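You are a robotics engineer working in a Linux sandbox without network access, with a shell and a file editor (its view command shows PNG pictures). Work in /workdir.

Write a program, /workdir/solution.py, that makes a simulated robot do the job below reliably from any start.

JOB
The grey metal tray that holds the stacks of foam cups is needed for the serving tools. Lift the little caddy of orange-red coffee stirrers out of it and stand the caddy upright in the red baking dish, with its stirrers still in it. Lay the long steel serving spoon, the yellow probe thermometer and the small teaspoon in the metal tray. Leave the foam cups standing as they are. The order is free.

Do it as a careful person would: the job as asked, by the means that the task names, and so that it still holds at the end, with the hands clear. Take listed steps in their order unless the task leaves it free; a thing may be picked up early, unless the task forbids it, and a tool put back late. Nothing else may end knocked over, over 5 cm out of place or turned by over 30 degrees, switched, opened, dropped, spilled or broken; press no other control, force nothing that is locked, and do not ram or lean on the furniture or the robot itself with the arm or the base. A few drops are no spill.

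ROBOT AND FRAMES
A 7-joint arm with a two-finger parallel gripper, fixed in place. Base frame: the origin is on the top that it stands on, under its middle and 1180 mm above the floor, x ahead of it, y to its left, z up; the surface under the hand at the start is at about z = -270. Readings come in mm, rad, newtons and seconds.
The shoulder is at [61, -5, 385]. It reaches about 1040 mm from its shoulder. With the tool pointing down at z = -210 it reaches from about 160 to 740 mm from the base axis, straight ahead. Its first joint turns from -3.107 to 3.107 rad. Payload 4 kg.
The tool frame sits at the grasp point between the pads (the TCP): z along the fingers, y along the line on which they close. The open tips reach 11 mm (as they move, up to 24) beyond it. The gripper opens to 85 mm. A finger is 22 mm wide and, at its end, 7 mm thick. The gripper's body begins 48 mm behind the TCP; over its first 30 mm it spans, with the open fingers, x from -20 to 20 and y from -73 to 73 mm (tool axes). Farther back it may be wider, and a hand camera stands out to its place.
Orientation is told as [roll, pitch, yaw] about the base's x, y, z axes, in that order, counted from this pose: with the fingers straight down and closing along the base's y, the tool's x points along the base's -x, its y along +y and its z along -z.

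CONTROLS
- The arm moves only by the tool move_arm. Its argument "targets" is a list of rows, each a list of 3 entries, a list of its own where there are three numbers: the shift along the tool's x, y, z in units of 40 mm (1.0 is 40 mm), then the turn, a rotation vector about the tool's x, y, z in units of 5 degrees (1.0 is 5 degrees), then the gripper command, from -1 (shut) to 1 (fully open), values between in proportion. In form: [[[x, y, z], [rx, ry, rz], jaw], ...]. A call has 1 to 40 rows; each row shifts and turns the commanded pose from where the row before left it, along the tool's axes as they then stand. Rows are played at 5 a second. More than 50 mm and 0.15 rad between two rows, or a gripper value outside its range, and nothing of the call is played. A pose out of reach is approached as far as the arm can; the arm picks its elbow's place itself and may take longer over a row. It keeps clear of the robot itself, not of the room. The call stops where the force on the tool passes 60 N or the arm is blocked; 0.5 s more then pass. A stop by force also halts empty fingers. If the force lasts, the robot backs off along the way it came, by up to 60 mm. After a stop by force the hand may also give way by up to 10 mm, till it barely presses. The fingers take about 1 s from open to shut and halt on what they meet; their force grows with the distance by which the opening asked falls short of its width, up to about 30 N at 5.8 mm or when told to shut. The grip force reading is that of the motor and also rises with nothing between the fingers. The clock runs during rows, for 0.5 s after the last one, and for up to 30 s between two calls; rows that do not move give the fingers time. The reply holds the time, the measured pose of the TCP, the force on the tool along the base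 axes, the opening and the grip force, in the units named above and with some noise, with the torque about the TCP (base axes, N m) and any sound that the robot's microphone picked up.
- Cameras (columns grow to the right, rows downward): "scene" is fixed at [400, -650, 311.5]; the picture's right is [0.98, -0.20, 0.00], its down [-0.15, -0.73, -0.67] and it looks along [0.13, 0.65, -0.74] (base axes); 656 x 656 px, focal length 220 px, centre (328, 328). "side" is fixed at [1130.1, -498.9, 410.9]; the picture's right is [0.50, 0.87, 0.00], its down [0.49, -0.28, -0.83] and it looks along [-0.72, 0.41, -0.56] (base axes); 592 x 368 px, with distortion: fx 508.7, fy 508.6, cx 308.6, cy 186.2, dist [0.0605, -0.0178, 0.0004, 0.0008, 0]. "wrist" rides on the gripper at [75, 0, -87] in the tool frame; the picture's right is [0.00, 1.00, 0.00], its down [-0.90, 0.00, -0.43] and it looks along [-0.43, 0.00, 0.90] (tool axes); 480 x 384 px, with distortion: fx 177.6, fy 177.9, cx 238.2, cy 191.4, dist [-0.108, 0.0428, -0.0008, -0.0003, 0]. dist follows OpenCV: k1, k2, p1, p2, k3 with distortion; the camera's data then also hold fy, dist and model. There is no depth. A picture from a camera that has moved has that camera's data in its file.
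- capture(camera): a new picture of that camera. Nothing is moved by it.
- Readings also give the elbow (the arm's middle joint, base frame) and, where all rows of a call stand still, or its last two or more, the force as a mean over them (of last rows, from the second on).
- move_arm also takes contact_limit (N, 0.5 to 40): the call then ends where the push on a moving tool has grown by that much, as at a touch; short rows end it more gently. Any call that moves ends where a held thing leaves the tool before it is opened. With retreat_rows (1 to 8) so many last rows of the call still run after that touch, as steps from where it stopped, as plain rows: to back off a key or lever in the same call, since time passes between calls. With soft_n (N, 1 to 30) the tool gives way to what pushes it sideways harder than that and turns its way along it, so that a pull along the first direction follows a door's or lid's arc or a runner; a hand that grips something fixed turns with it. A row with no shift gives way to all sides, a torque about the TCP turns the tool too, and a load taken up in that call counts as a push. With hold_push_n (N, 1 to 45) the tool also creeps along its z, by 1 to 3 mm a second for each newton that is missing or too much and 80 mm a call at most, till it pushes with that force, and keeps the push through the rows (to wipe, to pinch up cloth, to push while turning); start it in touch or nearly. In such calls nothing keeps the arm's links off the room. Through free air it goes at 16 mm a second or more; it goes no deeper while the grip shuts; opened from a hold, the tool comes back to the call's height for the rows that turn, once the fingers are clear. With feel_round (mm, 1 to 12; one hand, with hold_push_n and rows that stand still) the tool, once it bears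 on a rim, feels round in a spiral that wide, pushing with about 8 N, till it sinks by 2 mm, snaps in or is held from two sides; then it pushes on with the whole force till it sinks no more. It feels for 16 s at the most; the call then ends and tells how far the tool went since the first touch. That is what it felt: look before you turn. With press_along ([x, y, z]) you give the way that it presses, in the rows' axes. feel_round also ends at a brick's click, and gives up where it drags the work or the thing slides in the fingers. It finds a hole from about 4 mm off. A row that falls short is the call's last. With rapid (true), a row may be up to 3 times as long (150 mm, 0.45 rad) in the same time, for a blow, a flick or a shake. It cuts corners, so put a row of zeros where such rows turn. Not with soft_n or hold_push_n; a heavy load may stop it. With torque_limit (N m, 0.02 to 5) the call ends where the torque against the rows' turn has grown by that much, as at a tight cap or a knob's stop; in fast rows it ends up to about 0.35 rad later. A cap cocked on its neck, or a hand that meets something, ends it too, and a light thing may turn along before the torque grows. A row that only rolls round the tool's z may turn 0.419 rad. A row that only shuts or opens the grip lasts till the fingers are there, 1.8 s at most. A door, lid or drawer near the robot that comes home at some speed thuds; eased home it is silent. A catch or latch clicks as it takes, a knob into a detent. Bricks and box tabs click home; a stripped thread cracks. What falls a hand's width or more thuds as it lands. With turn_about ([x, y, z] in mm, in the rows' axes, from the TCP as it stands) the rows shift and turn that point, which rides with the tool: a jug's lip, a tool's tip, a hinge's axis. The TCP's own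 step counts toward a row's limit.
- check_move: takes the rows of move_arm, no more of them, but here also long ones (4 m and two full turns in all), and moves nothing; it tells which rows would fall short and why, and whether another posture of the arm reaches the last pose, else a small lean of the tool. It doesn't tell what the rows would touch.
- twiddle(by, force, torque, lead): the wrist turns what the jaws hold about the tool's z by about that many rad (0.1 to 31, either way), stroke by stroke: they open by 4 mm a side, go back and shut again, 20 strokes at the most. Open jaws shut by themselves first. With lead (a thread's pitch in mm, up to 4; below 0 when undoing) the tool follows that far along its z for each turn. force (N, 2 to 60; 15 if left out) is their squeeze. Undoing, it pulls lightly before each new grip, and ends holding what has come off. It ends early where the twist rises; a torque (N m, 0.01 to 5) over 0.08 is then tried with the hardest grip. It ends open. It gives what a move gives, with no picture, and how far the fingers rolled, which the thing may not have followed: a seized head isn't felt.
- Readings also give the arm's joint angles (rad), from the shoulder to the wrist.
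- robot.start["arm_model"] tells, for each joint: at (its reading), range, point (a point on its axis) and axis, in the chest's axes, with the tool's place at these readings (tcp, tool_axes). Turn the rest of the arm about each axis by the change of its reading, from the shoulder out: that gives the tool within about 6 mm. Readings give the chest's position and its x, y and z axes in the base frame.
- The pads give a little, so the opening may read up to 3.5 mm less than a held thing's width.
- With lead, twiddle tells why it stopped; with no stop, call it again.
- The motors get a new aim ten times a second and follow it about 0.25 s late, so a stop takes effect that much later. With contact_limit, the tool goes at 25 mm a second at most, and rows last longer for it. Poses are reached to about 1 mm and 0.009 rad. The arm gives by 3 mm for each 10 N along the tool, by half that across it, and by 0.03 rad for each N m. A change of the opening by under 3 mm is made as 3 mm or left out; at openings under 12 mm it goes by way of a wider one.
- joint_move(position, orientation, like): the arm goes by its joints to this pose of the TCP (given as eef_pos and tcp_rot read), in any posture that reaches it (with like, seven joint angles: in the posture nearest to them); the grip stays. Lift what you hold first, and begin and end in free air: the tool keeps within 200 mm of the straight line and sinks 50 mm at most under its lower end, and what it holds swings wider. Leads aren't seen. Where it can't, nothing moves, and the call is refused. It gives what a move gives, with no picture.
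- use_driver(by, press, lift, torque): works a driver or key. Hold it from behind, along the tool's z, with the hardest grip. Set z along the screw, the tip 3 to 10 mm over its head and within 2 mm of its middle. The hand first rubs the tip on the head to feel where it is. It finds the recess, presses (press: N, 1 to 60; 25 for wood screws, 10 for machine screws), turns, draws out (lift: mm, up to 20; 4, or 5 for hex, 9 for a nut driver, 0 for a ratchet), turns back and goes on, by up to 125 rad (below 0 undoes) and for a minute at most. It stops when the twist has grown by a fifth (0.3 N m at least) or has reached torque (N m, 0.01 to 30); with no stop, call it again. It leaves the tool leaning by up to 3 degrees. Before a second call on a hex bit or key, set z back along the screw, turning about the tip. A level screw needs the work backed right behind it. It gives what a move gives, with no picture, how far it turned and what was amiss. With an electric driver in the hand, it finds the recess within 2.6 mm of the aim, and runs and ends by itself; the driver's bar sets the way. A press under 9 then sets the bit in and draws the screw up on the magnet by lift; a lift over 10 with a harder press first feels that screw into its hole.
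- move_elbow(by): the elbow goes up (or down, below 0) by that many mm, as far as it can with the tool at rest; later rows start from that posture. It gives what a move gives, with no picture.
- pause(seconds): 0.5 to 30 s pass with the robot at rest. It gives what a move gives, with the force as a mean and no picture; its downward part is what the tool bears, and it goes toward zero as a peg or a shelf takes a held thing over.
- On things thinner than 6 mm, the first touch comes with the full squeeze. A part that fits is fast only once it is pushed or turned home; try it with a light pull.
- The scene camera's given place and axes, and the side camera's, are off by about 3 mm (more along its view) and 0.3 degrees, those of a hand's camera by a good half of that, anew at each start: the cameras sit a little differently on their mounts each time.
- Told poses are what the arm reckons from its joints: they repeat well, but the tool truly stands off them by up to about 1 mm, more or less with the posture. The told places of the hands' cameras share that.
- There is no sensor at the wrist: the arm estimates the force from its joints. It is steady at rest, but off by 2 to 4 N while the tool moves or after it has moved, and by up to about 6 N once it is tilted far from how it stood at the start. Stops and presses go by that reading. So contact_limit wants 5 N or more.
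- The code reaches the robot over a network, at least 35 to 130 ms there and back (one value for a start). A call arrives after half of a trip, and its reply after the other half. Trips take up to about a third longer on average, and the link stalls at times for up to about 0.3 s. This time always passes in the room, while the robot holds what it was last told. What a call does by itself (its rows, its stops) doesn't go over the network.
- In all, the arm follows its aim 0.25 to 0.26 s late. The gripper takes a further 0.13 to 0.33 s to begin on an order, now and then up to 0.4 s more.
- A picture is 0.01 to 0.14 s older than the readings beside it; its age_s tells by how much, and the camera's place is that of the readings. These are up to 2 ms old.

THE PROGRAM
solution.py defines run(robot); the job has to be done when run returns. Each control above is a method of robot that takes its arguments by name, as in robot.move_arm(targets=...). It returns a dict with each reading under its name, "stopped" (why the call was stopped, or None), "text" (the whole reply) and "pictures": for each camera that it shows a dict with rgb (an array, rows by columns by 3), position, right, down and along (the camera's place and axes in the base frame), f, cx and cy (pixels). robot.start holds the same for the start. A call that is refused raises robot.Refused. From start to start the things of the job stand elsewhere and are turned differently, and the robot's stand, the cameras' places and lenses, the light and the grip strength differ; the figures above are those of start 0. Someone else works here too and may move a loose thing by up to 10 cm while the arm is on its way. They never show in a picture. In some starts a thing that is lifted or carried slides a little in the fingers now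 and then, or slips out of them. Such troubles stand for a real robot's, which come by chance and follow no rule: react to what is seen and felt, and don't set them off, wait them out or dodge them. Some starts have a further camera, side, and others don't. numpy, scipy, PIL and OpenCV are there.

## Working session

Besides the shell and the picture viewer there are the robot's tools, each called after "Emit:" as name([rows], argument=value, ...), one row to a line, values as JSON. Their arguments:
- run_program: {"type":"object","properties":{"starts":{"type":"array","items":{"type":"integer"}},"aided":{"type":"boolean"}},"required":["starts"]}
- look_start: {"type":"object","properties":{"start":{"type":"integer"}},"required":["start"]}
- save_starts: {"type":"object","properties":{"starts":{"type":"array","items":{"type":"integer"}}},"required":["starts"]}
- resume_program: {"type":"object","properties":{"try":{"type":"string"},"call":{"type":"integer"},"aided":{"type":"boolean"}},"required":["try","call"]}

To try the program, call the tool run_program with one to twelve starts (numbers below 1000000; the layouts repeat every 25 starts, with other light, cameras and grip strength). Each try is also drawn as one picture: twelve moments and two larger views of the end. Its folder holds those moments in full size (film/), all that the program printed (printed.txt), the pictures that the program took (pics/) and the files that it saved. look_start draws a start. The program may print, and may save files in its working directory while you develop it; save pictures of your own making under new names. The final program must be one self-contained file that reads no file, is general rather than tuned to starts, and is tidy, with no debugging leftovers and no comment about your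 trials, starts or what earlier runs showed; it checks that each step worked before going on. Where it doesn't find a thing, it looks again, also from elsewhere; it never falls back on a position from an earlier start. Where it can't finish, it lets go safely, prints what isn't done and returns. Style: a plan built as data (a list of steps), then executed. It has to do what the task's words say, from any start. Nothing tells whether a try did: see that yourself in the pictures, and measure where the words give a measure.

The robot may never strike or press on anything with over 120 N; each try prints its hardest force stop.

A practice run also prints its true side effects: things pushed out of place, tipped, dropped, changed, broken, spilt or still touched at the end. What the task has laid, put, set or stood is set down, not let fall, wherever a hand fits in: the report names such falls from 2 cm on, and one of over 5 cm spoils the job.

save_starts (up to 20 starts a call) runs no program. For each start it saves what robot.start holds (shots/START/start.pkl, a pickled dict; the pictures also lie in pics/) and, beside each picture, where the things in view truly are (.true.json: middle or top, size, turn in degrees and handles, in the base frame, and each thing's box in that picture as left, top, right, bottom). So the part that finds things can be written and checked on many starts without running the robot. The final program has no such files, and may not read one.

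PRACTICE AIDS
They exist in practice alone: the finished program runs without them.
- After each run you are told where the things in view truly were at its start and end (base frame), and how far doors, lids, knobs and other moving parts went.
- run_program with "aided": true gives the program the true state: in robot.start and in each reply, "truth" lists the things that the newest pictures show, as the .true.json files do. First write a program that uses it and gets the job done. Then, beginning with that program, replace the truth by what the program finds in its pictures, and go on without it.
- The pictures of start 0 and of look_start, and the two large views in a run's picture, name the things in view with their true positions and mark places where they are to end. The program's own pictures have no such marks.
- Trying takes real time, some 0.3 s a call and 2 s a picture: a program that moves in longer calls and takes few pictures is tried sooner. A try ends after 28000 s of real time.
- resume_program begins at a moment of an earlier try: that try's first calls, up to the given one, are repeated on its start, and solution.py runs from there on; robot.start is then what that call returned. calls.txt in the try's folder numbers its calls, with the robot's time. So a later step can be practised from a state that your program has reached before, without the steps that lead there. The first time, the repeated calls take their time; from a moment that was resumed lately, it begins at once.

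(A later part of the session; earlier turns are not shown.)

```bash
cd /workdir/dev; cat d_plan.py e_robot.py
```

```text
# ---------------------------------------------------------------- planning

SHOULDER = np.array([60., 0., 385.])
UPPER_ARM, FOREARM, HAND = 421., 314.5, 309.5
COUNTER = block(0, 0, 4000, 4000, 0, bottom=-500, margin=-2)
ANY_CUPS = block(0, 0, 4000, 4000, max(top for _, _, top in CUP_STACKS), margin=20)


def bearing(points):
    return np.arctan2(points[..., 1] - SHOULDER[1], points[..., 0] - SHOULDER[0])


def untwisted(poses, twist=0.):
    """The same poses, with headings counted so that the wrist's twist is nearest to the given one."""
    poses = np.array(poses, float)
    poses[..., 3] = bearing(poses) + twist + wrap(poses[..., 3] - bearing(poses) - twist)
    return poses


def hand_at(place, height, inner):
    """Poses given in the frame of a thing, as they lie with the thing at a place and height."""
    x, y, heading = np.moveaxis(compose(place, inner[..., [0, 1, 3]]), -1, 0)
    parts = np.broadcast_arrays(x, y, height + inner[..., 2], heading, inner[..., 4], inner[..., 5])
    return untwisted(np.stack(parts, -1))


def between(start, end, step, turn):
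    count = max(np.linalg.norm((end - start)[:3]) / step, np.linalg.norm((end - start)[3:]) / turn, 1)
    return np.linspace(start, end, int(np.ceil(count)) + 1)


def posture(poses):
    """With the elbow up and the fingers in the plane of the arm: how far each pose lies inside the arm's
    reach, its joint angles, and balls that fill the forearm."""
    axes = tool_axes(poses)
    along = axes[..., 2]
    wrist = poses[:, :3] - HAND * along
    span = np.linalg.norm(wrist - SHOULDER, axis=1)
    way = (wrist - SHOULDER) / span[:, None]
    apart = np.maximum(np.linalg.norm(np.cross(way, along), axis=1), 1e-9)
    normal = np.cross(way, along) / apart[:, None]
    rise = np.arccos(np.clip((UPPER_ARM ** 2 + span ** 2 - FOREARM ** 2) / (2 * UPPER_ARM * span), -1, 1))[:, None]
    upper = way * np.cos(rise) + np.cross(way, normal) * np.sin(rise)
    elbow = SHOULDER + UPPER_ARM * upper

    def angle(start, end, about):
        return np.arctan2((np.cross(start, end) * about).sum(1), (start * end).sum(1))

    facing = bearing(wrist)
    left = np.column_stack([unit(facing + np.pi / 2), 0 * facing])
    turn = facing + wrap(2 * (bearing(elbow) - facing)) / 2
    hinge = np.column_stack([unit(turn + np.pi / 2), 0 * turn])
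    bend, twist = angle(wrist - elbow, along, normal), poses[:, 3] - facing
    twist += wrap(angle(-axes[..., 1], normal, along) - twist)
    joints = np.column_stack([turn, angle(UP[:3], upper, hinge), angle(normal, hinge, upper),
                              angle(upper, wrist - elbow, normal), 0 * turn, bend, twist])
    slack = np.min([727 - span, span - 255, 300 * (apart - 0.08), 100 * (1.2 - np.abs(angle(left, normal, way))),
                    200 * (1.95 - np.abs(bend)), 100 * (2.8 - np.abs(twist)), 200 * (2.3 - np.abs(facing))], 0)
    centres = np.linspace(wrist, elbow, 7, axis=1)
    return slack, joints, np.concatenate([centres, np.full(centres.shape[:2] + (1,), 52.)], -1)


def room(scene, poses, balls, blocks):
    """The room that the forearm and the balls on the tool have at each pose."""
    return gap(np.concatenate([carried(poses, balls), posture(poses)[2]], 1), blocks, scene.level)


def hazards(scene, *without):
    return np.vstack([scene.obstacles(*without), COUNTER if TRAY in scene.places else ANY_CUPS])


def strain(margin, wanted):
    """A cost that is nil for a margin as wide as wanted, and infinite for none."""
    return np.where(margin < 0, np.inf, np.maximum(wanted - margin, 0) ** 2 / wanted)


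def effort(poses):
    slack, joints, _ = posture(poses)
    return strain(slack, 30) + 2 * joints[:, 6] ** 2 + 6 * joints[:, 2] ** 2


def tip_drop(poses, opening):
    """How far the lowest corner of the fingertips lies under the TCP."""
    return np.abs(tool_axes(poses)[..., 2, :]) @ [11, opening / 2 + 7, tip_reach(opening)]


def tips_at(poses, opening, width):
    """Poses moved so that the fingertips, not the TCP, stand at the given spots while they shut."""
    poses = poses.copy()
    poses[:, :2] -= tool_axes(poses)[:, :2, 2] * (tip_reach(width) - 6)
    poses[:, 2] += np.maximum(tip_drop(poses, opening), tip_drop(poses, width))
    return poses


@dataclass(frozen=True)
class Hold:
    thing: Thing
    grip: Grip
    inner: np.ndarray   # the hand's pose in the thing's frame

    @property
    def balls(self):
        """The hand and the thing, in the tool's frame."""
        centres = (self.thing.balls[:, :3] - self.inner[:3]) @ tool_axes(self.inner)
        return np.vstack([hand_balls(self.grip.width), np.column_stack([centres, self.thing.balls[:, 3]])])

    @property
    def release(self):
        return min(self.grip.width + 14, FULL_OPEN)

    def place(self, pose):
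        """Where the thing is when the hand is at a pose."""
        yaw = pose[3] - self.inner[3]
        return np.r_[pose[:2] - turned(self.inner[:2], yaw), wrap(yaw)]


def holds_of(scene, thing, place):
    """The ways to take a thing that lies at a place, with their costs, the best first."""
    found = []
    others, own = scene.obstacles(thing), np.vstack([blocks_at(place, thing.blocks), COUNTER])
    for rank, grip in enumerate(thing.grips):
        leans = np.arange(-grip.lean, grip.lean + 0.01, 0.1)
        rolls = np.unique(np.linspace(-grip.roll, grip.roll, 7))
        spot, flip, lean, roll = combos(range(len(grip.at)), (0, 1), leans, rolls).T
        inner = tips_at(np.column_stack([np.take(grip.at, spot.astype(int)), 0 * spot, 0 * spot + grip.tips,
                                         grip.across + np.pi * flip, lean, roll]), grip.opening, grip.width)
        poses = hand_at(place, scene.foot(thing), inner)
        costs = (effort(poses) + effort(poses + 70 * UP) + 60 * rank + 5 * spot + 8 * flip
                 + np.where(lean > 0, 40, 120) * lean ** 2 + 900 * roll ** 2)
        usable = np.isfinite(costs)
        if usable.any():
            inner, poses, costs, balls = inner[usable], poses[usable], costs[usable], hand_balls(grip.opening)
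            free = np.minimum(*[room(scene, poses + lift * UP, balls, others) for lift in (0, 70)])
            costs += 3 * strain(free, 15) + strain(room(scene, poses, balls, own), 1)
            found += [(cost, Hold(thing, grip, pose)) for cost, pose in zip(costs, inner) if np.isfinite(cost)]
    return sorted(found, key=lambda item: item[0])


def goals_in(scene, thing, container):
    """The places where a thing has room on a container's floor, and their costs."""
    half_x, half_y, floor = container.floor
    if thing in UTENSILS:
        yaws = np.radians([side + turn for side in (-90, 90) for turn in (-40, -18, -12, -6, 0, 6, 12, 18, 40)])
        spots = combos(np.arange(-100, 101, 8), np.arange(-40, 141, 6), yaws)
        costs = 0.2 * thing.radius * np.abs(np.cos(spots[:, 2])) - 0.08 * np.abs(spots[:, 0])
    else:
        spots = combos((-30, -15, 0, 15, 30), (-10, 0, 10), np.radians(np.arange(0, 360, 15)))
        costs = 0.3 * np.abs(spots[:, 0]) + 0.8 * np.abs(spots[:, 1]) + 5 * np.abs(np.sin(spots[:, 2]))
    inside = (np.abs(placed(spots, thing.balls)[..., :2]) < (half_x, half_y)).all((1, 2))
    places, costs = compose(scene.places[container], spots[inside]), costs[inside]
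    free = gap(placed(places, thing.balls, scene.level + floor), scene.obstacles(thing), scene.level)
    costs = costs + 4 * strain(free, 22)
    return places[np.isfinite(costs)], costs[np.isfinite(costs)]


def plan_transfer(scene, holds, container):
    """Of the holds and of all places in the container, the best pair: the hold and the pose to let go at."""
    if not holds:
        return None
    thing = holds[0][1].thing
    places, place_costs = goals_in(scene, thing, container)
    best, tried = (np.inf, None), set()
    for hold_cost, hold in holds:
        kind = (hold.grip, *np.round(hold.inner[3:5], 2))
        if kind in tried or not len(places) or hold_cost + place_costs.min() >= best[0]:
            continue
        tried.add(kind)
        level_hand = hold.inner * [1, 0, 1, 1, 1, 0] if hold.inner[5] else hold.inner
        poses = hand_at(places, scene.level + container.floor[2], level_hand)
        swing = np.abs(poses[:, 3] - hand_at(scene.places[thing], 0, hold.inner)[3])
        costs = hold_cost + place_costs + effort(poses) + effort(poses + 70 * UP) + 4 * swing
        for batch in np.array_split(np.argsort(costs), len(costs) // 100 + 1):
            if costs[batch[0]] >= best[0]:
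                break
            free = room(scene, poses[batch], hand_balls(hold.release), scene.obstacles(thing))
            totals = costs[batch] + 3 * strain(free, 20)
            if totals.min() < best[0]:
                best = (totals.min(), (hold, poses[batch[totals.argmin()]]))
    return best[1]


def plan_pull(scene, thing):
    """How to draw a far thing nearer with the shut fingertips: the pose behind it and the pose at the end."""
    place, grip = scene.places[thing], thing.grips[0]
    spot = compose(place, (grip.at[-1], 0, 0))
    across = place[2] + np.copysign(np.pi / 2, np.sin(bearing(spot) - place[2]))
    turn, lean, beyond, way = combos(np.arange(-0.6, 0.61, 0.15), np.arange(0.2, 1.11, 0.1),
                                     grip.width / 2 + np.arange(16, 70, 6), (-0.4, 0, 0.4)).T
    hooks = untwisted(tips_at(np.column_stack([spot[:2] + beyond[:, None] * unit(across), 0 * lean + scene.level + 3,
                                               across + turn, lean, 0 * lean]), 0, 0))
    shifts = np.column_stack([-unit(across + way), np.zeros((len(way), 4))])
    ends = hooks + shifts * (beyond - grip.width / 2 + 60)[:, None]
    moved = place + shifts[:, :3] * 80
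    balls, others = hand_balls(0), scene.obstacles(thing)
    own = blocks_at(place, thing.blocks)
    costs = (effort(hooks) + effort(hooks + 60 * UP) + 30 * (lean ** 2 + turn ** 2) + 0.1 * beyond
             + 20 * np.abs(wrap(across + way - bearing(spot)))
             + strain(room(scene, hooks, balls, own), 5) + strain(room(scene, hooks, balls, COUNTER), 1)
             + strain(np.minimum(room(scene, hooks, balls, others), room(scene, ends, balls, others)), 15)
             + strain(gap(placed(moved, thing.balls, scene.level), others, scene.level) + 25, 45))
    costs[~scene.on_counter(ends[:, :2], 10)] = np.inf
    if not np.isfinite(costs.min()):
        raise Trouble(f"the {thing.name} is out of reach")
    return hooks[costs.argmin()], ends[costs.argmin()], moved[costs.argmin()]


def plan_look(scene, start, target, height, balls, used=()):
    """A pose from which the hand's camera sees a spot from about that height, away from the used eyes."""
    turn, lean, rise = combos(np.arange(-2.4, 2.5, 0.3), np.arange(0, 0.8, 0.15), (0, 40, 90, 160, 260)).T
    heading, high = bearing(target) + turn, height + rise
    eyes = np.column_stack([target[:2] - unit(heading) * (high * np.tan(lean - 0.08))[:, None], scene.level + high])
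    poses = np.column_stack([eyes, heading, lean, 0 * lean])
    poses[:, :3] -= tool_axes(poses) @ CAMERA_AT
    poses, blocks = untwisted(poses), hazards(scene)
    sight = np.linspace(np.r_[target[:2], scene.level], eyes, 12, axis=1)
    sight = np.concatenate([sight, np.broadcast_to(np.linspace(50, 5, 12)[:, None], (len(eyes), 12, 1))], -1)
    tall = scene.obstacles()
    costs = (effort(poses) + 2 * strain(room(scene, poses, balls, blocks) - 10, 35) + 150 * lean ** 2 + 0.25 * rise
             + 4 * np.abs(poses[:, 3] - start[3])
             + np.maximum(-gap(sight, tall[tall[:, 7] > 110], scene.level), 0))
    for eye in used:
        costs += np.maximum(110 - np.linalg.norm(eyes - eye, axis=1), 0)
    return poses[costs.argmin()] if np.isfinite(costs.min()) else None


def plan_route(scene, start, goal, balls, blocks, climb):
    """Waypoints from one pose to another: up, over, straight or by a lane along the counter, and down.

    climb is the cost of each mm of height, against 1 for each mm of the way.
    """
    ends = np.array([start, goal])
    least_room = min(room(scene, ends, balls, blocks).min(), 0) - 1
    least_slack = min(posture(ends)[0].min(), 0) - 3

    def strains(poses):
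        reached = strain(posture(poses)[0] - least_slack, 1)
        return reached + strain(room(scene, poses, balls, blocks) - least_room, 30)

    @lru_cache(maxsize=None)
    def length(a, b):
        return np.linalg.norm(np.subtract(b, a) * [1, 1, 1, 60, 60, 60])

    @lru_cache(maxsize=None)
    def toll(a, b):
        return 0.1 * max(length(a, b), 1) * strains(between(np.array(a), np.array(b), 15, 0.1)).mean()

    start, goal = tuple(start), tuple(goal)
    first, last = relative(scene.counter, ends[:, :2])[:, 1]
    grid = combos(np.arange(90, COUNTER_DEPTH, 45), np.linspace(0, 1, 4), (0, 0.5, 1))
    spots = placed(scene.counter, np.column_stack([grid[:, 0], first + grid[:, 1] * (last - first), 0 * grid[:, 0]]))
    lanes = np.column_stack([spots, ends[0, 3:] + grid[:, 2:] * (ends[1] - ends[0])[3:]])
    ahead = grid[None] - grid[:, None]
    follows = (ahead[..., 0] == 0) & (ahead[..., 1] > 0) & (ahead[..., 2] >= 0)
    routes = []
    for z in np.unique(np.maximum(scene.level + np.array([60, 80, 100, 125, 160, 220, 300, 380, 450, 540]),
                                  ends[:, 2].min())):
        over_start, over_goal = ((*pose[:2], max(z, pose[2]), *pose[3:]) for pose in (start, goal))
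        exits = [tuple(over_start + np.r_[shift, 0, 0, 0, 0]) for shift in combos((0, -45, 45), (0, -45, 45))]
        leave = min(exits, key=lambda pose: toll(start, pose) + 2 * length(over_start, pose))
        fixed = climb * z + toll(start, leave) + toll(over_goal, goal) + length(start, leave) + length(over_goal, goal)
        free = np.isfinite(strains(lanes + z * UP))
        vias = [tuple(pose) for pose in lanes + z * UP]
        detours = ([[]] + [[vias[k]] for k in np.flatnonzero(free)]
                   + [[vias[j], vias[k]] for j, k in np.argwhere(follows & free & free[:, None])])
        for detour in detours:
            stops = [leave, *detour, over_goal]
            routes.append((fixed + sum(map(length, stops, stops[1:])) + 40 * len(detour), stops))
    best = (np.inf, None)
    for cost, stops in sorted(routes):
        if cost >= best[0]:
            break
        for k in (-2, 0, 1)[:len(stops) - 1]:
            cost += toll(stops[k], stops[k + 1]) if cost < best[0] else 0
        if cost < best[0]:
            best = (cost, stops + [goal])
    if best[1] is None:
        raise Trouble("there is no clear way for the hand")
    return np.array(best[1])


# ---------------------------------------------------------------- the robot

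class Arm:
    """The robot's controls in terms of poses."""

    def __init__(self, robot):
        self.robot, self.reading = robot, robot.start
        self.asked = FULL_OPEN

    @property
    def opening(self):
        return float(self.reading["opening"])

    @property
    def pose(self):
        axes = Rotation.from_euler("xyz", self.reading["tcp_rot"]).as_matrix() * [-1, -1, 1]
        angles = Rotation.from_matrix(axes).as_euler("ZYX") * [1, -1, 1]
        joints = self.reading["joint angles"]
        return untwisted(np.r_[self.reading["eef_pos"], angles], joints[4] + joints[6])

    def row(self, shift=(0., 0., 0.), turn=(0., 0., 0.)):
        return [[float(mm) / 40 for mm in shift], [float(np.degrees(rad)) / 5 for rad in turn],
                2 * self.asked / FULL_OPEN - 1]

    def rows(self, start, end, step):
        poses = between(start, end, step, min(0.003 * step + 0.02, 0.13))
        axes = tool_axes(poses)
        shifts = np.einsum("nji,nj->ni", axes[:-1], np.diff(poses[:, :3], axis=0))
        turns = Rotation.from_matrix(axes[:-1].transpose(0, 2, 1) @ axes[1:]).as_rotvec()
        return [self.row(shift, turn) for shift, turn in zip(shifts, turns)]

    def play(self, rows, **limits):
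        """Play rows; returns why they were stopped, if they were."""
        for first in range(0, len(rows), 40):
            self.reading = self.robot.move_arm(targets=rows[first:first + 40], **limits)
            if self.reading["stopped"]:
                return self.reading["stopped"]
        return None

    def move(self, pose, step, **limits):
        """Go straight to a pose, by so many mm a row."""
        return self.play(self.rows(self.pose, pose, step) + [self.row()], **limits)

    def is_at(self, pose, within=5.):
        miss = self.pose - pose
        return np.linalg.norm(miss[:3]) < within and np.abs(wrap(miss[3:])).max() < within / 100

    def follow(self, pose, step):
        """Go straight to a pose, and see that the hand is there."""
        for _ in range(2):
            stopped = self.move(pose, step)
            if stopped or self.is_at(pose, 2.5):
                break
        if stopped or not self.is_at(pose):
            raise Trouble(stopped or "the arm fell short of a pose")

    def hop(self, pose):
        """Go to a pose close by through the joints, which keeps the arm in its planned posture."""
        angles = Rotation.from_matrix(tool_axes(pose) * [-1, 1, -1]).as_euler("xyz")
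        try:
            self.reading = self.robot.joint_move(position=pose[:3].tolist(), orientation=angles.tolist(),
                                                 like=posture(pose[None])[1][0].tolist())
        except self.robot.Refused:
            return self.move(pose, 20)
        return self.reading["stopped"]

    def travel(self, path):
        """Go through waypoints in free air."""
        for goal in path:
            for pose in [] if self.is_at(goal, 2) else between(self.pose, goal, 120, 0.55)[1:]:
                stopped = self.hop(pose)
                if stopped:
                    raise Trouble(stopped)
        if not self.is_at(path[-1], 2.5):
            self.follow(path[-1], 10)

    def feel_down(self, pose, expected):
        """Go gently down to a pose till the hand touches. A touch above the expected height is tried twice."""
        touched = self.move(pose, 4, contact_limit=6)
        for _ in range(3):
            height = self.pose[2]
            if not touched or height < expected:
                break
            touched = self.move(pose, 2, contact_limit=6)
            if height - self.pose[2] < 3:
                break
        return bool(touched)

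    def set_opening(self, opening):
        self.asked = opening
        self.play([self.row()] * 3)

    def look(self, camera, balls):
        """A new picture, without what the balls on the tool hide."""
        return View(self.robot.capture(camera=camera)["pictures"][camera], carried(self.pose[None], balls)[0])
```

```bash
cd /workdir/dev; cat f_job.py harness.py; cat ev.py e1.py e2.py
```

```text
# ---------------------------------------------------------------- the job

class Job:
    ATTEMPTS = 12
    SURVEY_HEIGHT, LOOK_HEIGHT = 510., 280.   # of the hand's camera over the counter

    def __init__(self, robot):
        self.arm, self.scene = Arm(robot), Scene()
        self.hold = None        # how the hand holds a thing, while it does
        self.source = None      # the pose at which it took that thing
        self.doubted = {}       # where things were when a glance from close by last missed them

    # -- moving

    def balls(self):
        return self.hold.balls if self.hold else hand_balls(round(self.arm.asked))

    def go(self, goal):
        """Take the hand, and what it holds, to a pose by a clear way."""
        blocks = hazards(self.scene, self.hold and self.hold.thing)
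        self.arm.travel(plan_route(self.scene, self.arm.pose, goal, self.balls(), blocks, 3 if self.hold else 0.3))

    def rise(self, by):
        self.arm.move(self.arm.pose + 12 * UP, 4)
        self.arm.move(self.arm.pose + (by - 12) * UP, 15)

    # -- looking

    def look(self, camera="wrist"):
        return self.arm.look(camera, self.balls())

    def view_of(self, target, height, used=()):
        pose = plan_look(self.scene, self.arm.pose, target, height, self.balls(), [view.place for view in used])
        if pose is None:
            return []
        self.go(pose)
        return [self.look()]

    def find_counter(self):
        """From high up, find the dish, and by it the counter's height and frame."""
        arm, scene = self.arm, self.scene
        views, high = [self.look("scene")], arm.pose
        high[2] = max(high[2], min(high[2] + 220, 510))
        arm.move(high, 30)
        for heading in np.linspace(high[3], bearing(high), 3):
            arm.travel([np.r_[high[:3], heading, 0, 0]])
            views.append(self.look())
        scene.find_level(views, high)
        for turn in (0, 0.5, -0.5, -1.1, 0, 1.1):
            aim = scene.places.get(DISH, high)
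            way = np.clip(bearing(aim) + turn, -2, 2)
            out = np.clip(np.hypot(*(aim[:2] - SHOULDER[:2])) - 75, 300, 500)
            arm.travel([np.r_[SHOULDER[:2] + out * unit(way), high[2], way, 0, 0]])
            views.append(self.look())
            if scene.find_level(views, high):
                scene.find_counter(views)
                return views
        raise Trouble(f"the {DISH.name} is not in sight")

    def sweep(self, shift):
        """Pictures from above, all along the part of the counter that the arm can reach."""
        scene, views = self.scene, []
        spots = [compose(scene.middle, (30, shift + along, 0)) for along in range(-690, 691, 230)]
        spots = [spot for spot in spots if 240 < np.hypot(*(spot[:2] - SHOULDER[:2])) < 900
                 and abs(wrap(bearing(spot) - bearing(scene.places[DISH]))) < 1.6]
        if spots and np.hypot(*(spots[0] - self.arm.pose[:3])[:2]) > np.hypot(*(spots[-1] - self.arm.pose[:3])[:2]):
            spots.reverse()
        for spot in spots:
            views += self.view_of(spot, self.SURVEY_HEIGHT)
        return views

    def survey(self):
        scene = self.scene
        views = self.find_counter()
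        for shift in (0, 115):
            views += self.sweep(shift)
            scene.settle_level(views)
            scene.find_counter(views)
            scene.find_joints(views[1:])
            if scene.search(TRAY, views) > TRAY.sure:
                break
        if TRAY not in scene.places:
            raise Trouble(f"the {TRAY.name} is not in sight")
        for thing in (CADDY, WOODEN_SPOON, THERMOMETER, SERVING_SPOON, TEASPOON):
            scene.search(thing, views[1:])

    def locate(self, thing):
        """Find a thing in fresh pictures: near where it was, or else anywhere on the counter."""
        scene = self.scene
        for shift in (0, 115, None):
            views = []
            for higher in (0, 0, 110, 0) if thing in scene.places else ():
                aim = scene.places[thing]
                views += self.view_of(aim, self.LOOK_HEIGHT + higher + 130 * (thing is TRAY), views)
                if scene.update(thing, views[-2:]) > thing.sure and np.hypot(*(scene.places[thing] - aim)[:2]) < 35:
                    return
            if shift is not None:
                scene.search(thing, self.sweep(shift))
        raise Trouble(f"the {thing.name} is not in sight")

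    def glance(self, thing):
        """Whether a thing is still in its place, as seen from where the hand is. A full look overrules a glance."""
        place = self.scene.places[thing]
        if thing in self.doubted and thing.apart(place, self.doubted[thing]) < 10:
            return True
        if self.scene.still_there(thing, [self.look()] + ([self.look("scene")] if thing.floor else [])):
            return True
        self.doubted[thing] = place
        return False

    # -- handling

    def check_grip(self):
        width = self.hold.grip.width
        if not 0.8 * width - 3 < self.arm.opening < 1.1 * width + 5:
            raise Trouble(f"the fingers do not hold the {self.hold.thing.name}")

    def pick_up(self, hold):
        arm, scene, thing, grip = self.arm, self.scene, hold.thing, hold.grip
        pose = hand_at(scene.places[thing], scene.foot(thing), hold.inner)
        clear = (thing.blocks[:, 7].max() + 18 - grip.tips) * UP
        arm.set_opening(grip.opening)
        self.go(pose + clear)
        if not self.glance(thing):
            raise Trouble(f"the {thing.name} is no longer where it was")
        if thing in UTENSILS:
            touch = pose - (pose[2] - scene.foot(thing) - tip_drop(pose, grip.opening)) * UP
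            if not arm.feel_down(touch - 10 * UP, touch[2] + 3) or arm.pose[2] > touch[2] + scene.doubt:
                raise Trouble(f"the fingers did not come down beside the {thing.name}")
            pose[2] += scene.touched(arm.pose[2] - touch[2])
            arm.move(pose, 4)
        elif arm.feel_down(pose, pose[2] + 3) and not arm.is_at(pose):
            raise Trouble(f"the fingers did not come down beside the {thing.name}")
        arm.set_opening(0)
        self.hold, self.source = hold, pose
        self.check_grip()
        arm.follow(pose + 40 * UP, 8)
        self.check_grip()

    def put_in(self, container, pose):
        for _ in range(3):
            self.go(pose + (container.rim + 22 - container.floor[2]) * UP)
            self.check_grip()
            if self.glance(container):
                return self.set_down(pose)
            self.locate(container)
            plan = plan_transfer(self.scene, [(0., self.hold)], container)
            if plan is None:
                break
            pose = plan[1]
        raise Trouble(f"there is no sure place for the {self.hold.thing.name} in the {container.name}")

    def set_down(self, pose):
        self.arm.feel_down(pose - 16 * UP, pose[2] + 5)
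        self.open_hand()

    def open_hand(self):
        hold, self.hold = self.hold, None
        self.scene.places[hold.thing] = hold.place(self.arm.pose)
        self.arm.set_opening(hold.release)
        self.rise(hold.thing.blocks[:, 7].max() + 25 - hold.grip.tips)

    def pull_nearer(self, thing):
        hook, end, moved = plan_pull(self.scene, thing)
        self.arm.set_opening(0)
        self.go(hook + 45 * UP)
        if not self.arm.feel_down(hook, hook[2] + 3) or self.arm.is_at(hook):
            self.arm.move(end, 5, contact_limit=12)
            self.scene.places[thing] = moved
            self.arm.move(self.arm.pose + 8 * (hook - end) / np.linalg.norm(hook - end), 4)
        self.rise(50)

    def let_go(self):
        """Leave the hand empty and off the counter; a thing that is still held goes back where it was."""
        if self.hold and self.arm.opening > 2:
            try:
                if self.arm.pose[2] > self.source[2] + 5:
                    self.go(self.source + 25 * UP)
            except Trouble as trouble:
                print(f"setting the {self.hold.thing.name} down here: {trouble}")
            self.set_down(np.r_[self.arm.pose[:2], self.source[2], self.arm.pose[3:]])
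        elif self.hold:
            self.open_hand()
        elif self.arm.pose[2] < self.scene.level + 70:
            self.rise(50)

    def transfer(self, thing, container):
        """Bring a thing into a container, and see that it is there."""
        scene = self.scene
        for attempts_left in range(self.ATTEMPTS, -1, -1):
            try:
                self.locate(thing)
                if scene.container_of(thing) is container:
                    return
                if not attempts_left:
                    break
                plan = plan_transfer(scene, holds_of(scene, thing, scene.places[thing]), container)
                if plan:
                    self.pick_up(plan[0])
                    self.put_in(container, plan[1])
                elif thing in UTENSILS:
                    self.pull_nearer(thing)
                else:
                    break
            except Trouble as trouble:
                print(f"{thing.name}: {trouble}")
                self.let_go()
        raise Trouble(f"the {thing.name} is not in the {container.name}")

    def withdraw(self):
        self.arm.set_opening(FULL_OPEN)
        self.view_of(self.scene.places[DISH], self.SURVEY_HEIGHT)


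PLAN = [
    ("find the things on the counter", Job.survey, ()),
    ("stand the stirrer caddy in the baking dish", Job.transfer, (CADDY, DISH)),
    ("lay the serving spoon in the tray", Job.transfer, (SERVING_SPOON, TRAY)),
    ("lay the thermometer in the tray", Job.transfer, (THERMOMETER, TRAY)),
    ("lay the teaspoon in the tray", Job.transfer, (TEASPOON, TRAY)),
    ("take the hand clear", Job.withdraw, ()),
]


def run(robot):
    job, undone = Job(robot), []
    for index, (what, step, arguments) in enumerate(PLAN):
        try:
            step(job, *arguments)
        except Trouble as trouble:
            undone.append(f"{what} ({trouble})")
            if step is Job.survey:
                undone += [later for later, _, _ in PLAN[index + 1:]]
                break
    print("\n".join(f"Not done: {what}" for what in undone) or "The job is done.")


# ======================= DEV HARNESS =======================
import pickle, time, traceback
CRUTCH = __CRUTCH__
_N = {'stirrer caddy': CADDY, 'galvanised cup tray': TRAY, 'dish': DISH, 'serving spoon': SERVING_SPOON,
      'probe thermometer': THERMOMETER, 'teaspoon': TEASPOON}
_T, _TZ, _REC, _EV, _ST = {}, {}, [], [], {'n': 0, 't': 0}
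def _truth(r):
    t = r.get('truth')
    if isinstance(t, dict): t = t.get('things', [])
    for x in t or []:
        if x['name'] in _N:
            c = x.get('centre', x.get('top'))
            _T[_N[x['name']]] = np.array([c[0], c[1], np.radians(x['yaw'])]); _TZ[_N[x['name']]] = (c[2], x.get('tilt', 0))
def _err(th, p):
    if th not in _T: return None
    t = _T[th]; m = np.pi if th is DISH else 2 * np.pi
    return np.r_[relative(t, p[:2]), np.degrees((p[2] - t[2] + m / 2) % m - m / 2)]
def _f(v, n=0): return 'None' if v is None else '(' + ' '.join('%.*f' % (n, x) for x in v) + ')'
def _p(p): return _f(p[:3]) + _f(p[3:], 2)
def _log(*a): _LOG.append('[%d %.0fs] ' % (_ST['n'], _ST['t']) + ' '.join(map(str, a)))
_LOG = []
_print = print
def print(*a): _log('PRINT', *a); _print('[%d]' % _ST['n'], *a)
class _R:
    def __init__(s, r): s.r = r; s.start = r.start; s.Refused = r.Refused; _truth(r.start)
    def _do(s, tag, o):
        _ST['n'] += 1; _ST['t'] = o['t']; _truth(o)
        a = _J[0].arm; old = a.reading; a.reading = o
        _log(tag, _p(a.pose), 'w', o['opening'], 'F', _f(o['contact_force']), 'q', _f(o['joint angles'], 1), o['stopped'] or '', '|' + o['text'][o['text'].find('sound'):][:80] if 'sound' in o['text'] else '')
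        a.reading = old
        return o
    def move_arm(s, **k): return s._do('move %d %s' % (len(k['targets']), k.get('contact_limit', '')), s.r.move_arm(**k))
    def joint_move(s, **k):
        q = np.array(_J[0].arm.reading['joint angles'])
        try: o = s.r.joint_move(**k)
        except s.Refused as e: _log('REFUSED', _f(k['position']), _f(k['like'], 1), str(e)[:150]); raise
        d = np.abs(np.array(o['joint angles']) - q).max(); off = np.abs(np.array(o['joint angles']) - k['like']).max()
        return s._do('hop %.2f%s%s' % (d, ' BIG' if d > 1 else '', ' OFF' if off > .3 else ''), o)
    def capture(s, **k):
        o = s.r.capture(**k); _ST['n'] += 1; _truth(o); return o
_J = []
_look = Arm.look
def look(self, camera, balls):
    v = _look(self, camera, balls); v.n = _ST['n']; h = _J[0].hold
    _REC.append(dict(n=v.n, cam=camera, pose=self.pose, opening=self.opening, truth={t.name: p for t, p in _T.items()}, tz={t.name: p for t, p in _TZ.items()},
                     balls=balls, hold=h and (h.thing.name, h.inner)))
    return v
Arm.look = look
def _snap(sc): return dict(level=sc.level, counter=sc.counter, places={t.name: p for t, p in sc.places.items()})
_find, _fit = Scene.find, Scene.fit
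def _wrap(name):
    f = getattr(Scene, name)
    def g(self, thing, views):
        _EV.append(dict(op='confirm' if name == 'still_there' else name, thing=thing.name, views=[v.n for v in views], **_snap(self)))
        before = self.places.get(thing); t0 = time.process_time(); _ST['best'] = None
        r = f(self, thing, views)
        best = _ST['best']; e = None if best is None else _err(thing, best[0])
        bad = ''
        if thing in _T:
            if name == 'still_there':
                d = _err(thing, before); really = np.hypot(*d[:2]) + abs(np.radians(d[2])) * thing.radius / 2
                if (not r and really < 8) or (r and really > 20): bad = 'BAD'
                if really > 20: bad += ' MOVED'
            elif e is None or r < (thing.faint if name == 'search' else thing.sure) or np.hypot(*e[:2]) > (25 if name == 'search' else 8) or abs(e[2]) > 10: bad = 'BAD'
        _log(name, thing.name, len(views), 'r %.2f' % r, 'score %.2f' % (best[1] if best else -1), 'err', _f(e, 1), 'tz', _TZ.get(thing), '%.1fs' % (time.process_time() - t0), bad)
        if 'BAD' in bad: _ST['bad'] = _ST.get('bad', 0) + 1
        return r
    setattr(Scene, name, g)
for _n in ('search', 'update', 'still_there'): _wrap(_n)
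def fit(self, *a, **k):
    r = _fit(self, *a, **k)
    if _ST.get('best') is None or r[1] > _ST['best'][1]: _ST['best'] = r
    return r
Scene.fit = fit
def _trace(cls, name, info):
    f = getattr(cls, name)
    def g(self, *a, **k):
        _ST['best'] = None
        r = f(self, *a, **k); _log(name, info(self, r, *a)); return r
    setattr(cls, name, g)
_trace(Scene, 'settle_level', lambda s, r, v: '%s level %.1f score %.2f err %s' % (r, s.level, _ST['best'][1], _f(_err(DISH, s.places[DISH]), 1)))
_trace(Scene, 'find_counter', lambda s, r, v: 'offset %.0f yaw %.1f' % (s.counter[:2] @ unit(s.counter[2]), np.degrees(s.counter[2])))
_trace(Scene, 'find_joints', lambda s, r, v: 'offset %.0f yaw %.1f' % (s.counter[:2] @ unit(s.counter[2]), np.degrees(s.counter[2])))
_trace(Scene, 'touched', lambda s, r, v: '%.1f level %.1f' % (r, s.level))
_trace(Job, 'pick_up', lambda s, r, h: '%s %s' % (h.thing.name, _p(h.inner)))
_init = Job.__init__
def init(self, robot): _J[:] = [self]; _init(self, robot)
Job.__init__ = init
_run = run
def run(robot):
    t0 = time.process_time()
    try: _run(_R(robot))
    except Exception: _print(traceback.format_exc()[-900:])
    _print('bad', _ST.get('bad', 0), 'calls', _ST['n'], 'sim %.0f' % _ST['t'], 'cpu %.0f' % (time.process_time() - t0))
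    open('log.txt', 'w').write('\n'.join(_LOG) + '\n'); pickle.dump((_REC, _EV), open('rec.pkl', 'wb'))
# offline access to recorded runs
import sol as S,pickle,glob,numpy as np,cam,os
TH={t.name:t for t in (S.TRAY,S.DISH,S.CADDY,S.SERVING_SPOON,S.THERMOMETER,S.TEASPOON,S.WOODEN_SPOON)}
class Run:
    def __init__(s,name):
        s.name=name;s.dir='/workdir/runs/'+name
        rec,s.ev=pickle.load(open(s.dir+'/rec.pkl','rb'));s.rec={r['n']:r for r in rec};s.cache={}
        fs=[f for f in sorted(glob.glob(s.dir+'/pics/*.png')) if '/000_' not in f];assert len(fs)==len(rec),(name,len(fs),len(rec))
        for r,f in zip(rec,fs): r['file']=f;assert r['cam'] in f
    def pic(s,n):
        r=s.rec[n];return cam.load(r['file'])
    def view(s,n):
        if n not in s.cache:
            r=s.rec[n];s.cache[n]=S.View(s.pic(n),S.carried(r['pose'][None],r['balls'] if 'balls' in r else S.hand_balls(round(min(r['opening'],85))))[0])
        return s.cache[n]
    def scene(s,e):
        sc=S.Scene();sc.level=e['level'];sc.counter=np.load(s.dir+'/counter.npy') if os.path.exists(s.dir+'/counter.npy') else e['counter'];sc.places={TH[k]:v for k,v in e['places'].items()};return sc
    def truth(s,e): return s.rec[max(e['views'])]['truth'] if e['views'] else {}
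def runs(pat='00[78]*'): return [Run(os.path.basename(os.path.dirname(f))) for f in sorted(glob.glob(f'/workdir/runs/{pat}/rec.pkl'))]
def err(th,p,t):
    m=np.pi if th is S.DISH else 2*np.pi
    return np.r_[S.relative(t,p[:2]),np.degrees((p[2]-t[2]+m/2)%m-m/2)]
def fe(e): return '(%4.0f %4.0f %4.0f)'%tuple(e)
# e1.py pattern things ops [k=v ...]
import os;os.environ['OMP_NUM_THREADS']=os.environ['OPENBLAS_NUM_THREADS']='1'
from ev import *
import sys,cv2,collections,multiprocessing as mp
cv2.setNumThreads(1)
pat,names,ops=sys.argv[1],sys.argv[2].split(','),sys.argv[3].split(',');VERB=0
for kv in sys.argv[4:]:
    k,v=kv.split('=')
    if k=='v': VERB=int(v)
    else: S.P[k]=float(v)
def one(name):
    R=Run(name);out=[]
    for e in R.ev:
        th=TH[e['thing']]
        if e['op'] not in ops or not any(n in th.name for n in names) or not e['views']: continue
        T=R.truth(e).get(th.name)
        if T is None: continue
        sc=R.scene(e);ns=[n for n in e['views'] if th.floor or R.rec[n]['cam']=='wrist'];V=[R.view(n) for n in ns]
        if any(np.hypot(*(R.rec[n]['truth'].get(th.name,T)-T)[:2])>5 for n in ns): continue
        c=None if th.floor else sc.container_at(T)
        if e['op']=='confirm':
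            b=sc.places[th]
            if np.hypot(*(b-T)[:2])>12: continue
            p,q,_=sc.fit(th,V,b,tether=S.P['tether']);f=[sc.fit(th,V,S.compose(b,d),tether=S.P['tether']) for d in ((0,45,0.2),(10,-45,0),(50,25,0))]
            f=[(x[1],x[0]) for x in f if np.hypot(*(x[0]-T)[:2])>15]
        else:
            G=sc.guesses(th,V,*((sc.middle[:2],(S.COUNTER_DEPTH/2,900)) if e['op']=='search' else (sc.places[th][:2],130)))
            F=[sc.fit(th,V,g)[:2] for g in G]
            good=lambda p:np.hypot(*err(th,p,T)[:2])<(25 if e['op']=='search' else 14) and (abs(err(th,p,T)[2])<20 or (e['op']=='search' and not th.floor))
            p,q=max([x for x in F if good(x[0])],key=lambda x:x[1],default=(T,-sc.fit(th,V,T)[1]));f=[(x[1],x[0]) for x in F if not good(x[0])]
        fq,fp=max(f,key=lambda x:x[0],default=(0,T))
        out.append(dict(key=(th.name,e['op'],c.name[-4:] if c else ''),run=name,n=ns[-1],q=q,fq=fq,e=err(th,p,T),fe=err(th,fp,T),fp=fp,p=p))
    return out
if __name__=='__main__':
    rs=[os.path.basename(os.path.dirname(f)) for p in pat.split(',') for f in sorted(glob.glob(f'/workdir/runs/{p}/rec.pkl'))]
    with mp.Pool(2) as pool: A=sum(pool.map(one,rs,1),[])
    pickle.dump(A,open('/tmp/e1.pkl','wb'));D=collections.defaultdict(list)
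    for a in A: D[a['key']].append(a)
    for k,L in sorted(D.items()):
        q=np.array([a['q'] for a in L]);f=np.array([a['fq'] for a in L]);E=np.abs([a['e'] for a in L])
        print('%-34s n%3d wrong %d true min %.2f med %.2f | false med %.2f max %.2f | margin %.2f | err max %s'%(' '.join(k),len(L),(q<=f).sum(),q.min(),np.median(q),np.median(f),f.max(),(q-f).min(),fe(E.max(0))))
        for a in sorted(L,key=lambda a:a['q']-a['fq'])[:VERB]: print('      ',a['run'],a['n'],'%.2f'%a['q'],fe(a['e']),'false %.2f'%a['fq'],fe(a['fe']))
# e2.py thing op count [cell]: pictures of the worst cases of the last e1 run
from ev import *
import sys,cv2,viz
A=[a for a in pickle.load(open('/tmp/e1.pkl','rb')) if any(k in a['key'][0] for k in sys.argv[1].split(',')) and a['key'][1] in sys.argv[2]]
ims=[];RS={}
for a in sorted(A,key=lambda a:a['q']-a['fq'])[:int(sys.argv[3])]:
    R=RS.get(a['run']) or RS.setdefault(a['run'],Run(a['run']));th=TH[a['key'][0]]
    e=[e for e in R.ev if e['thing']==th.name and e['op']==a['key'][1] and a['n'] in e['views']][0];sc=R.scene(e)
    V=[R.view(n) for n in e['views'] if th.floor or R.rec[n]['cam']=='wrist'];row=[]
    for p,q in ((a['p'],a['q']),(a['fp'],a['fq'])):
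        cell=float(sys.argv[4]) if sys.argv[4:] else 1.5
        P=S.Patch((*p[:2],sc.counter[2]),th.radius+20,cell,sc.foot(th,p)+(28 if th.floor else 10));L=sc.layers(th,V,P)
        if not L: continue
        w=sum(l[2] for l in L)+1e-6;v=max(L,key=lambda l:l[2].mean())[0];rgb=v.sample(P.points)[0];b=sum(l[1][th.marks[0][0]]*l[2] for l in L)/w
        b=np.dstack([b*255]*3);b[w<1e-3]=(0,0,90);im=[np.clip(rgb*220,0,255).astype('u1').copy(),b.astype('u1').copy()]
        for _,pr in th.marks:
            for u,vv in P.cells(S.placed(p,pr[:,:3],sc.foot(th,p)),v.place): cv2.circle(im[1],(int(round(u)),int(round(vv))),0,(0,255,0),-1)
        cv2.putText(im[0],'%s:%d %.2f'%(a['run'][-2:],a['n'],q),(2,10),0,.35,(255,0,255));row.append(np.hstack(im))
    if row: ims.append(np.hstack(row))
    else: print("nothing seen",a["run"],a["n"],a["key"])
viz.save(ims,W=1800)
```

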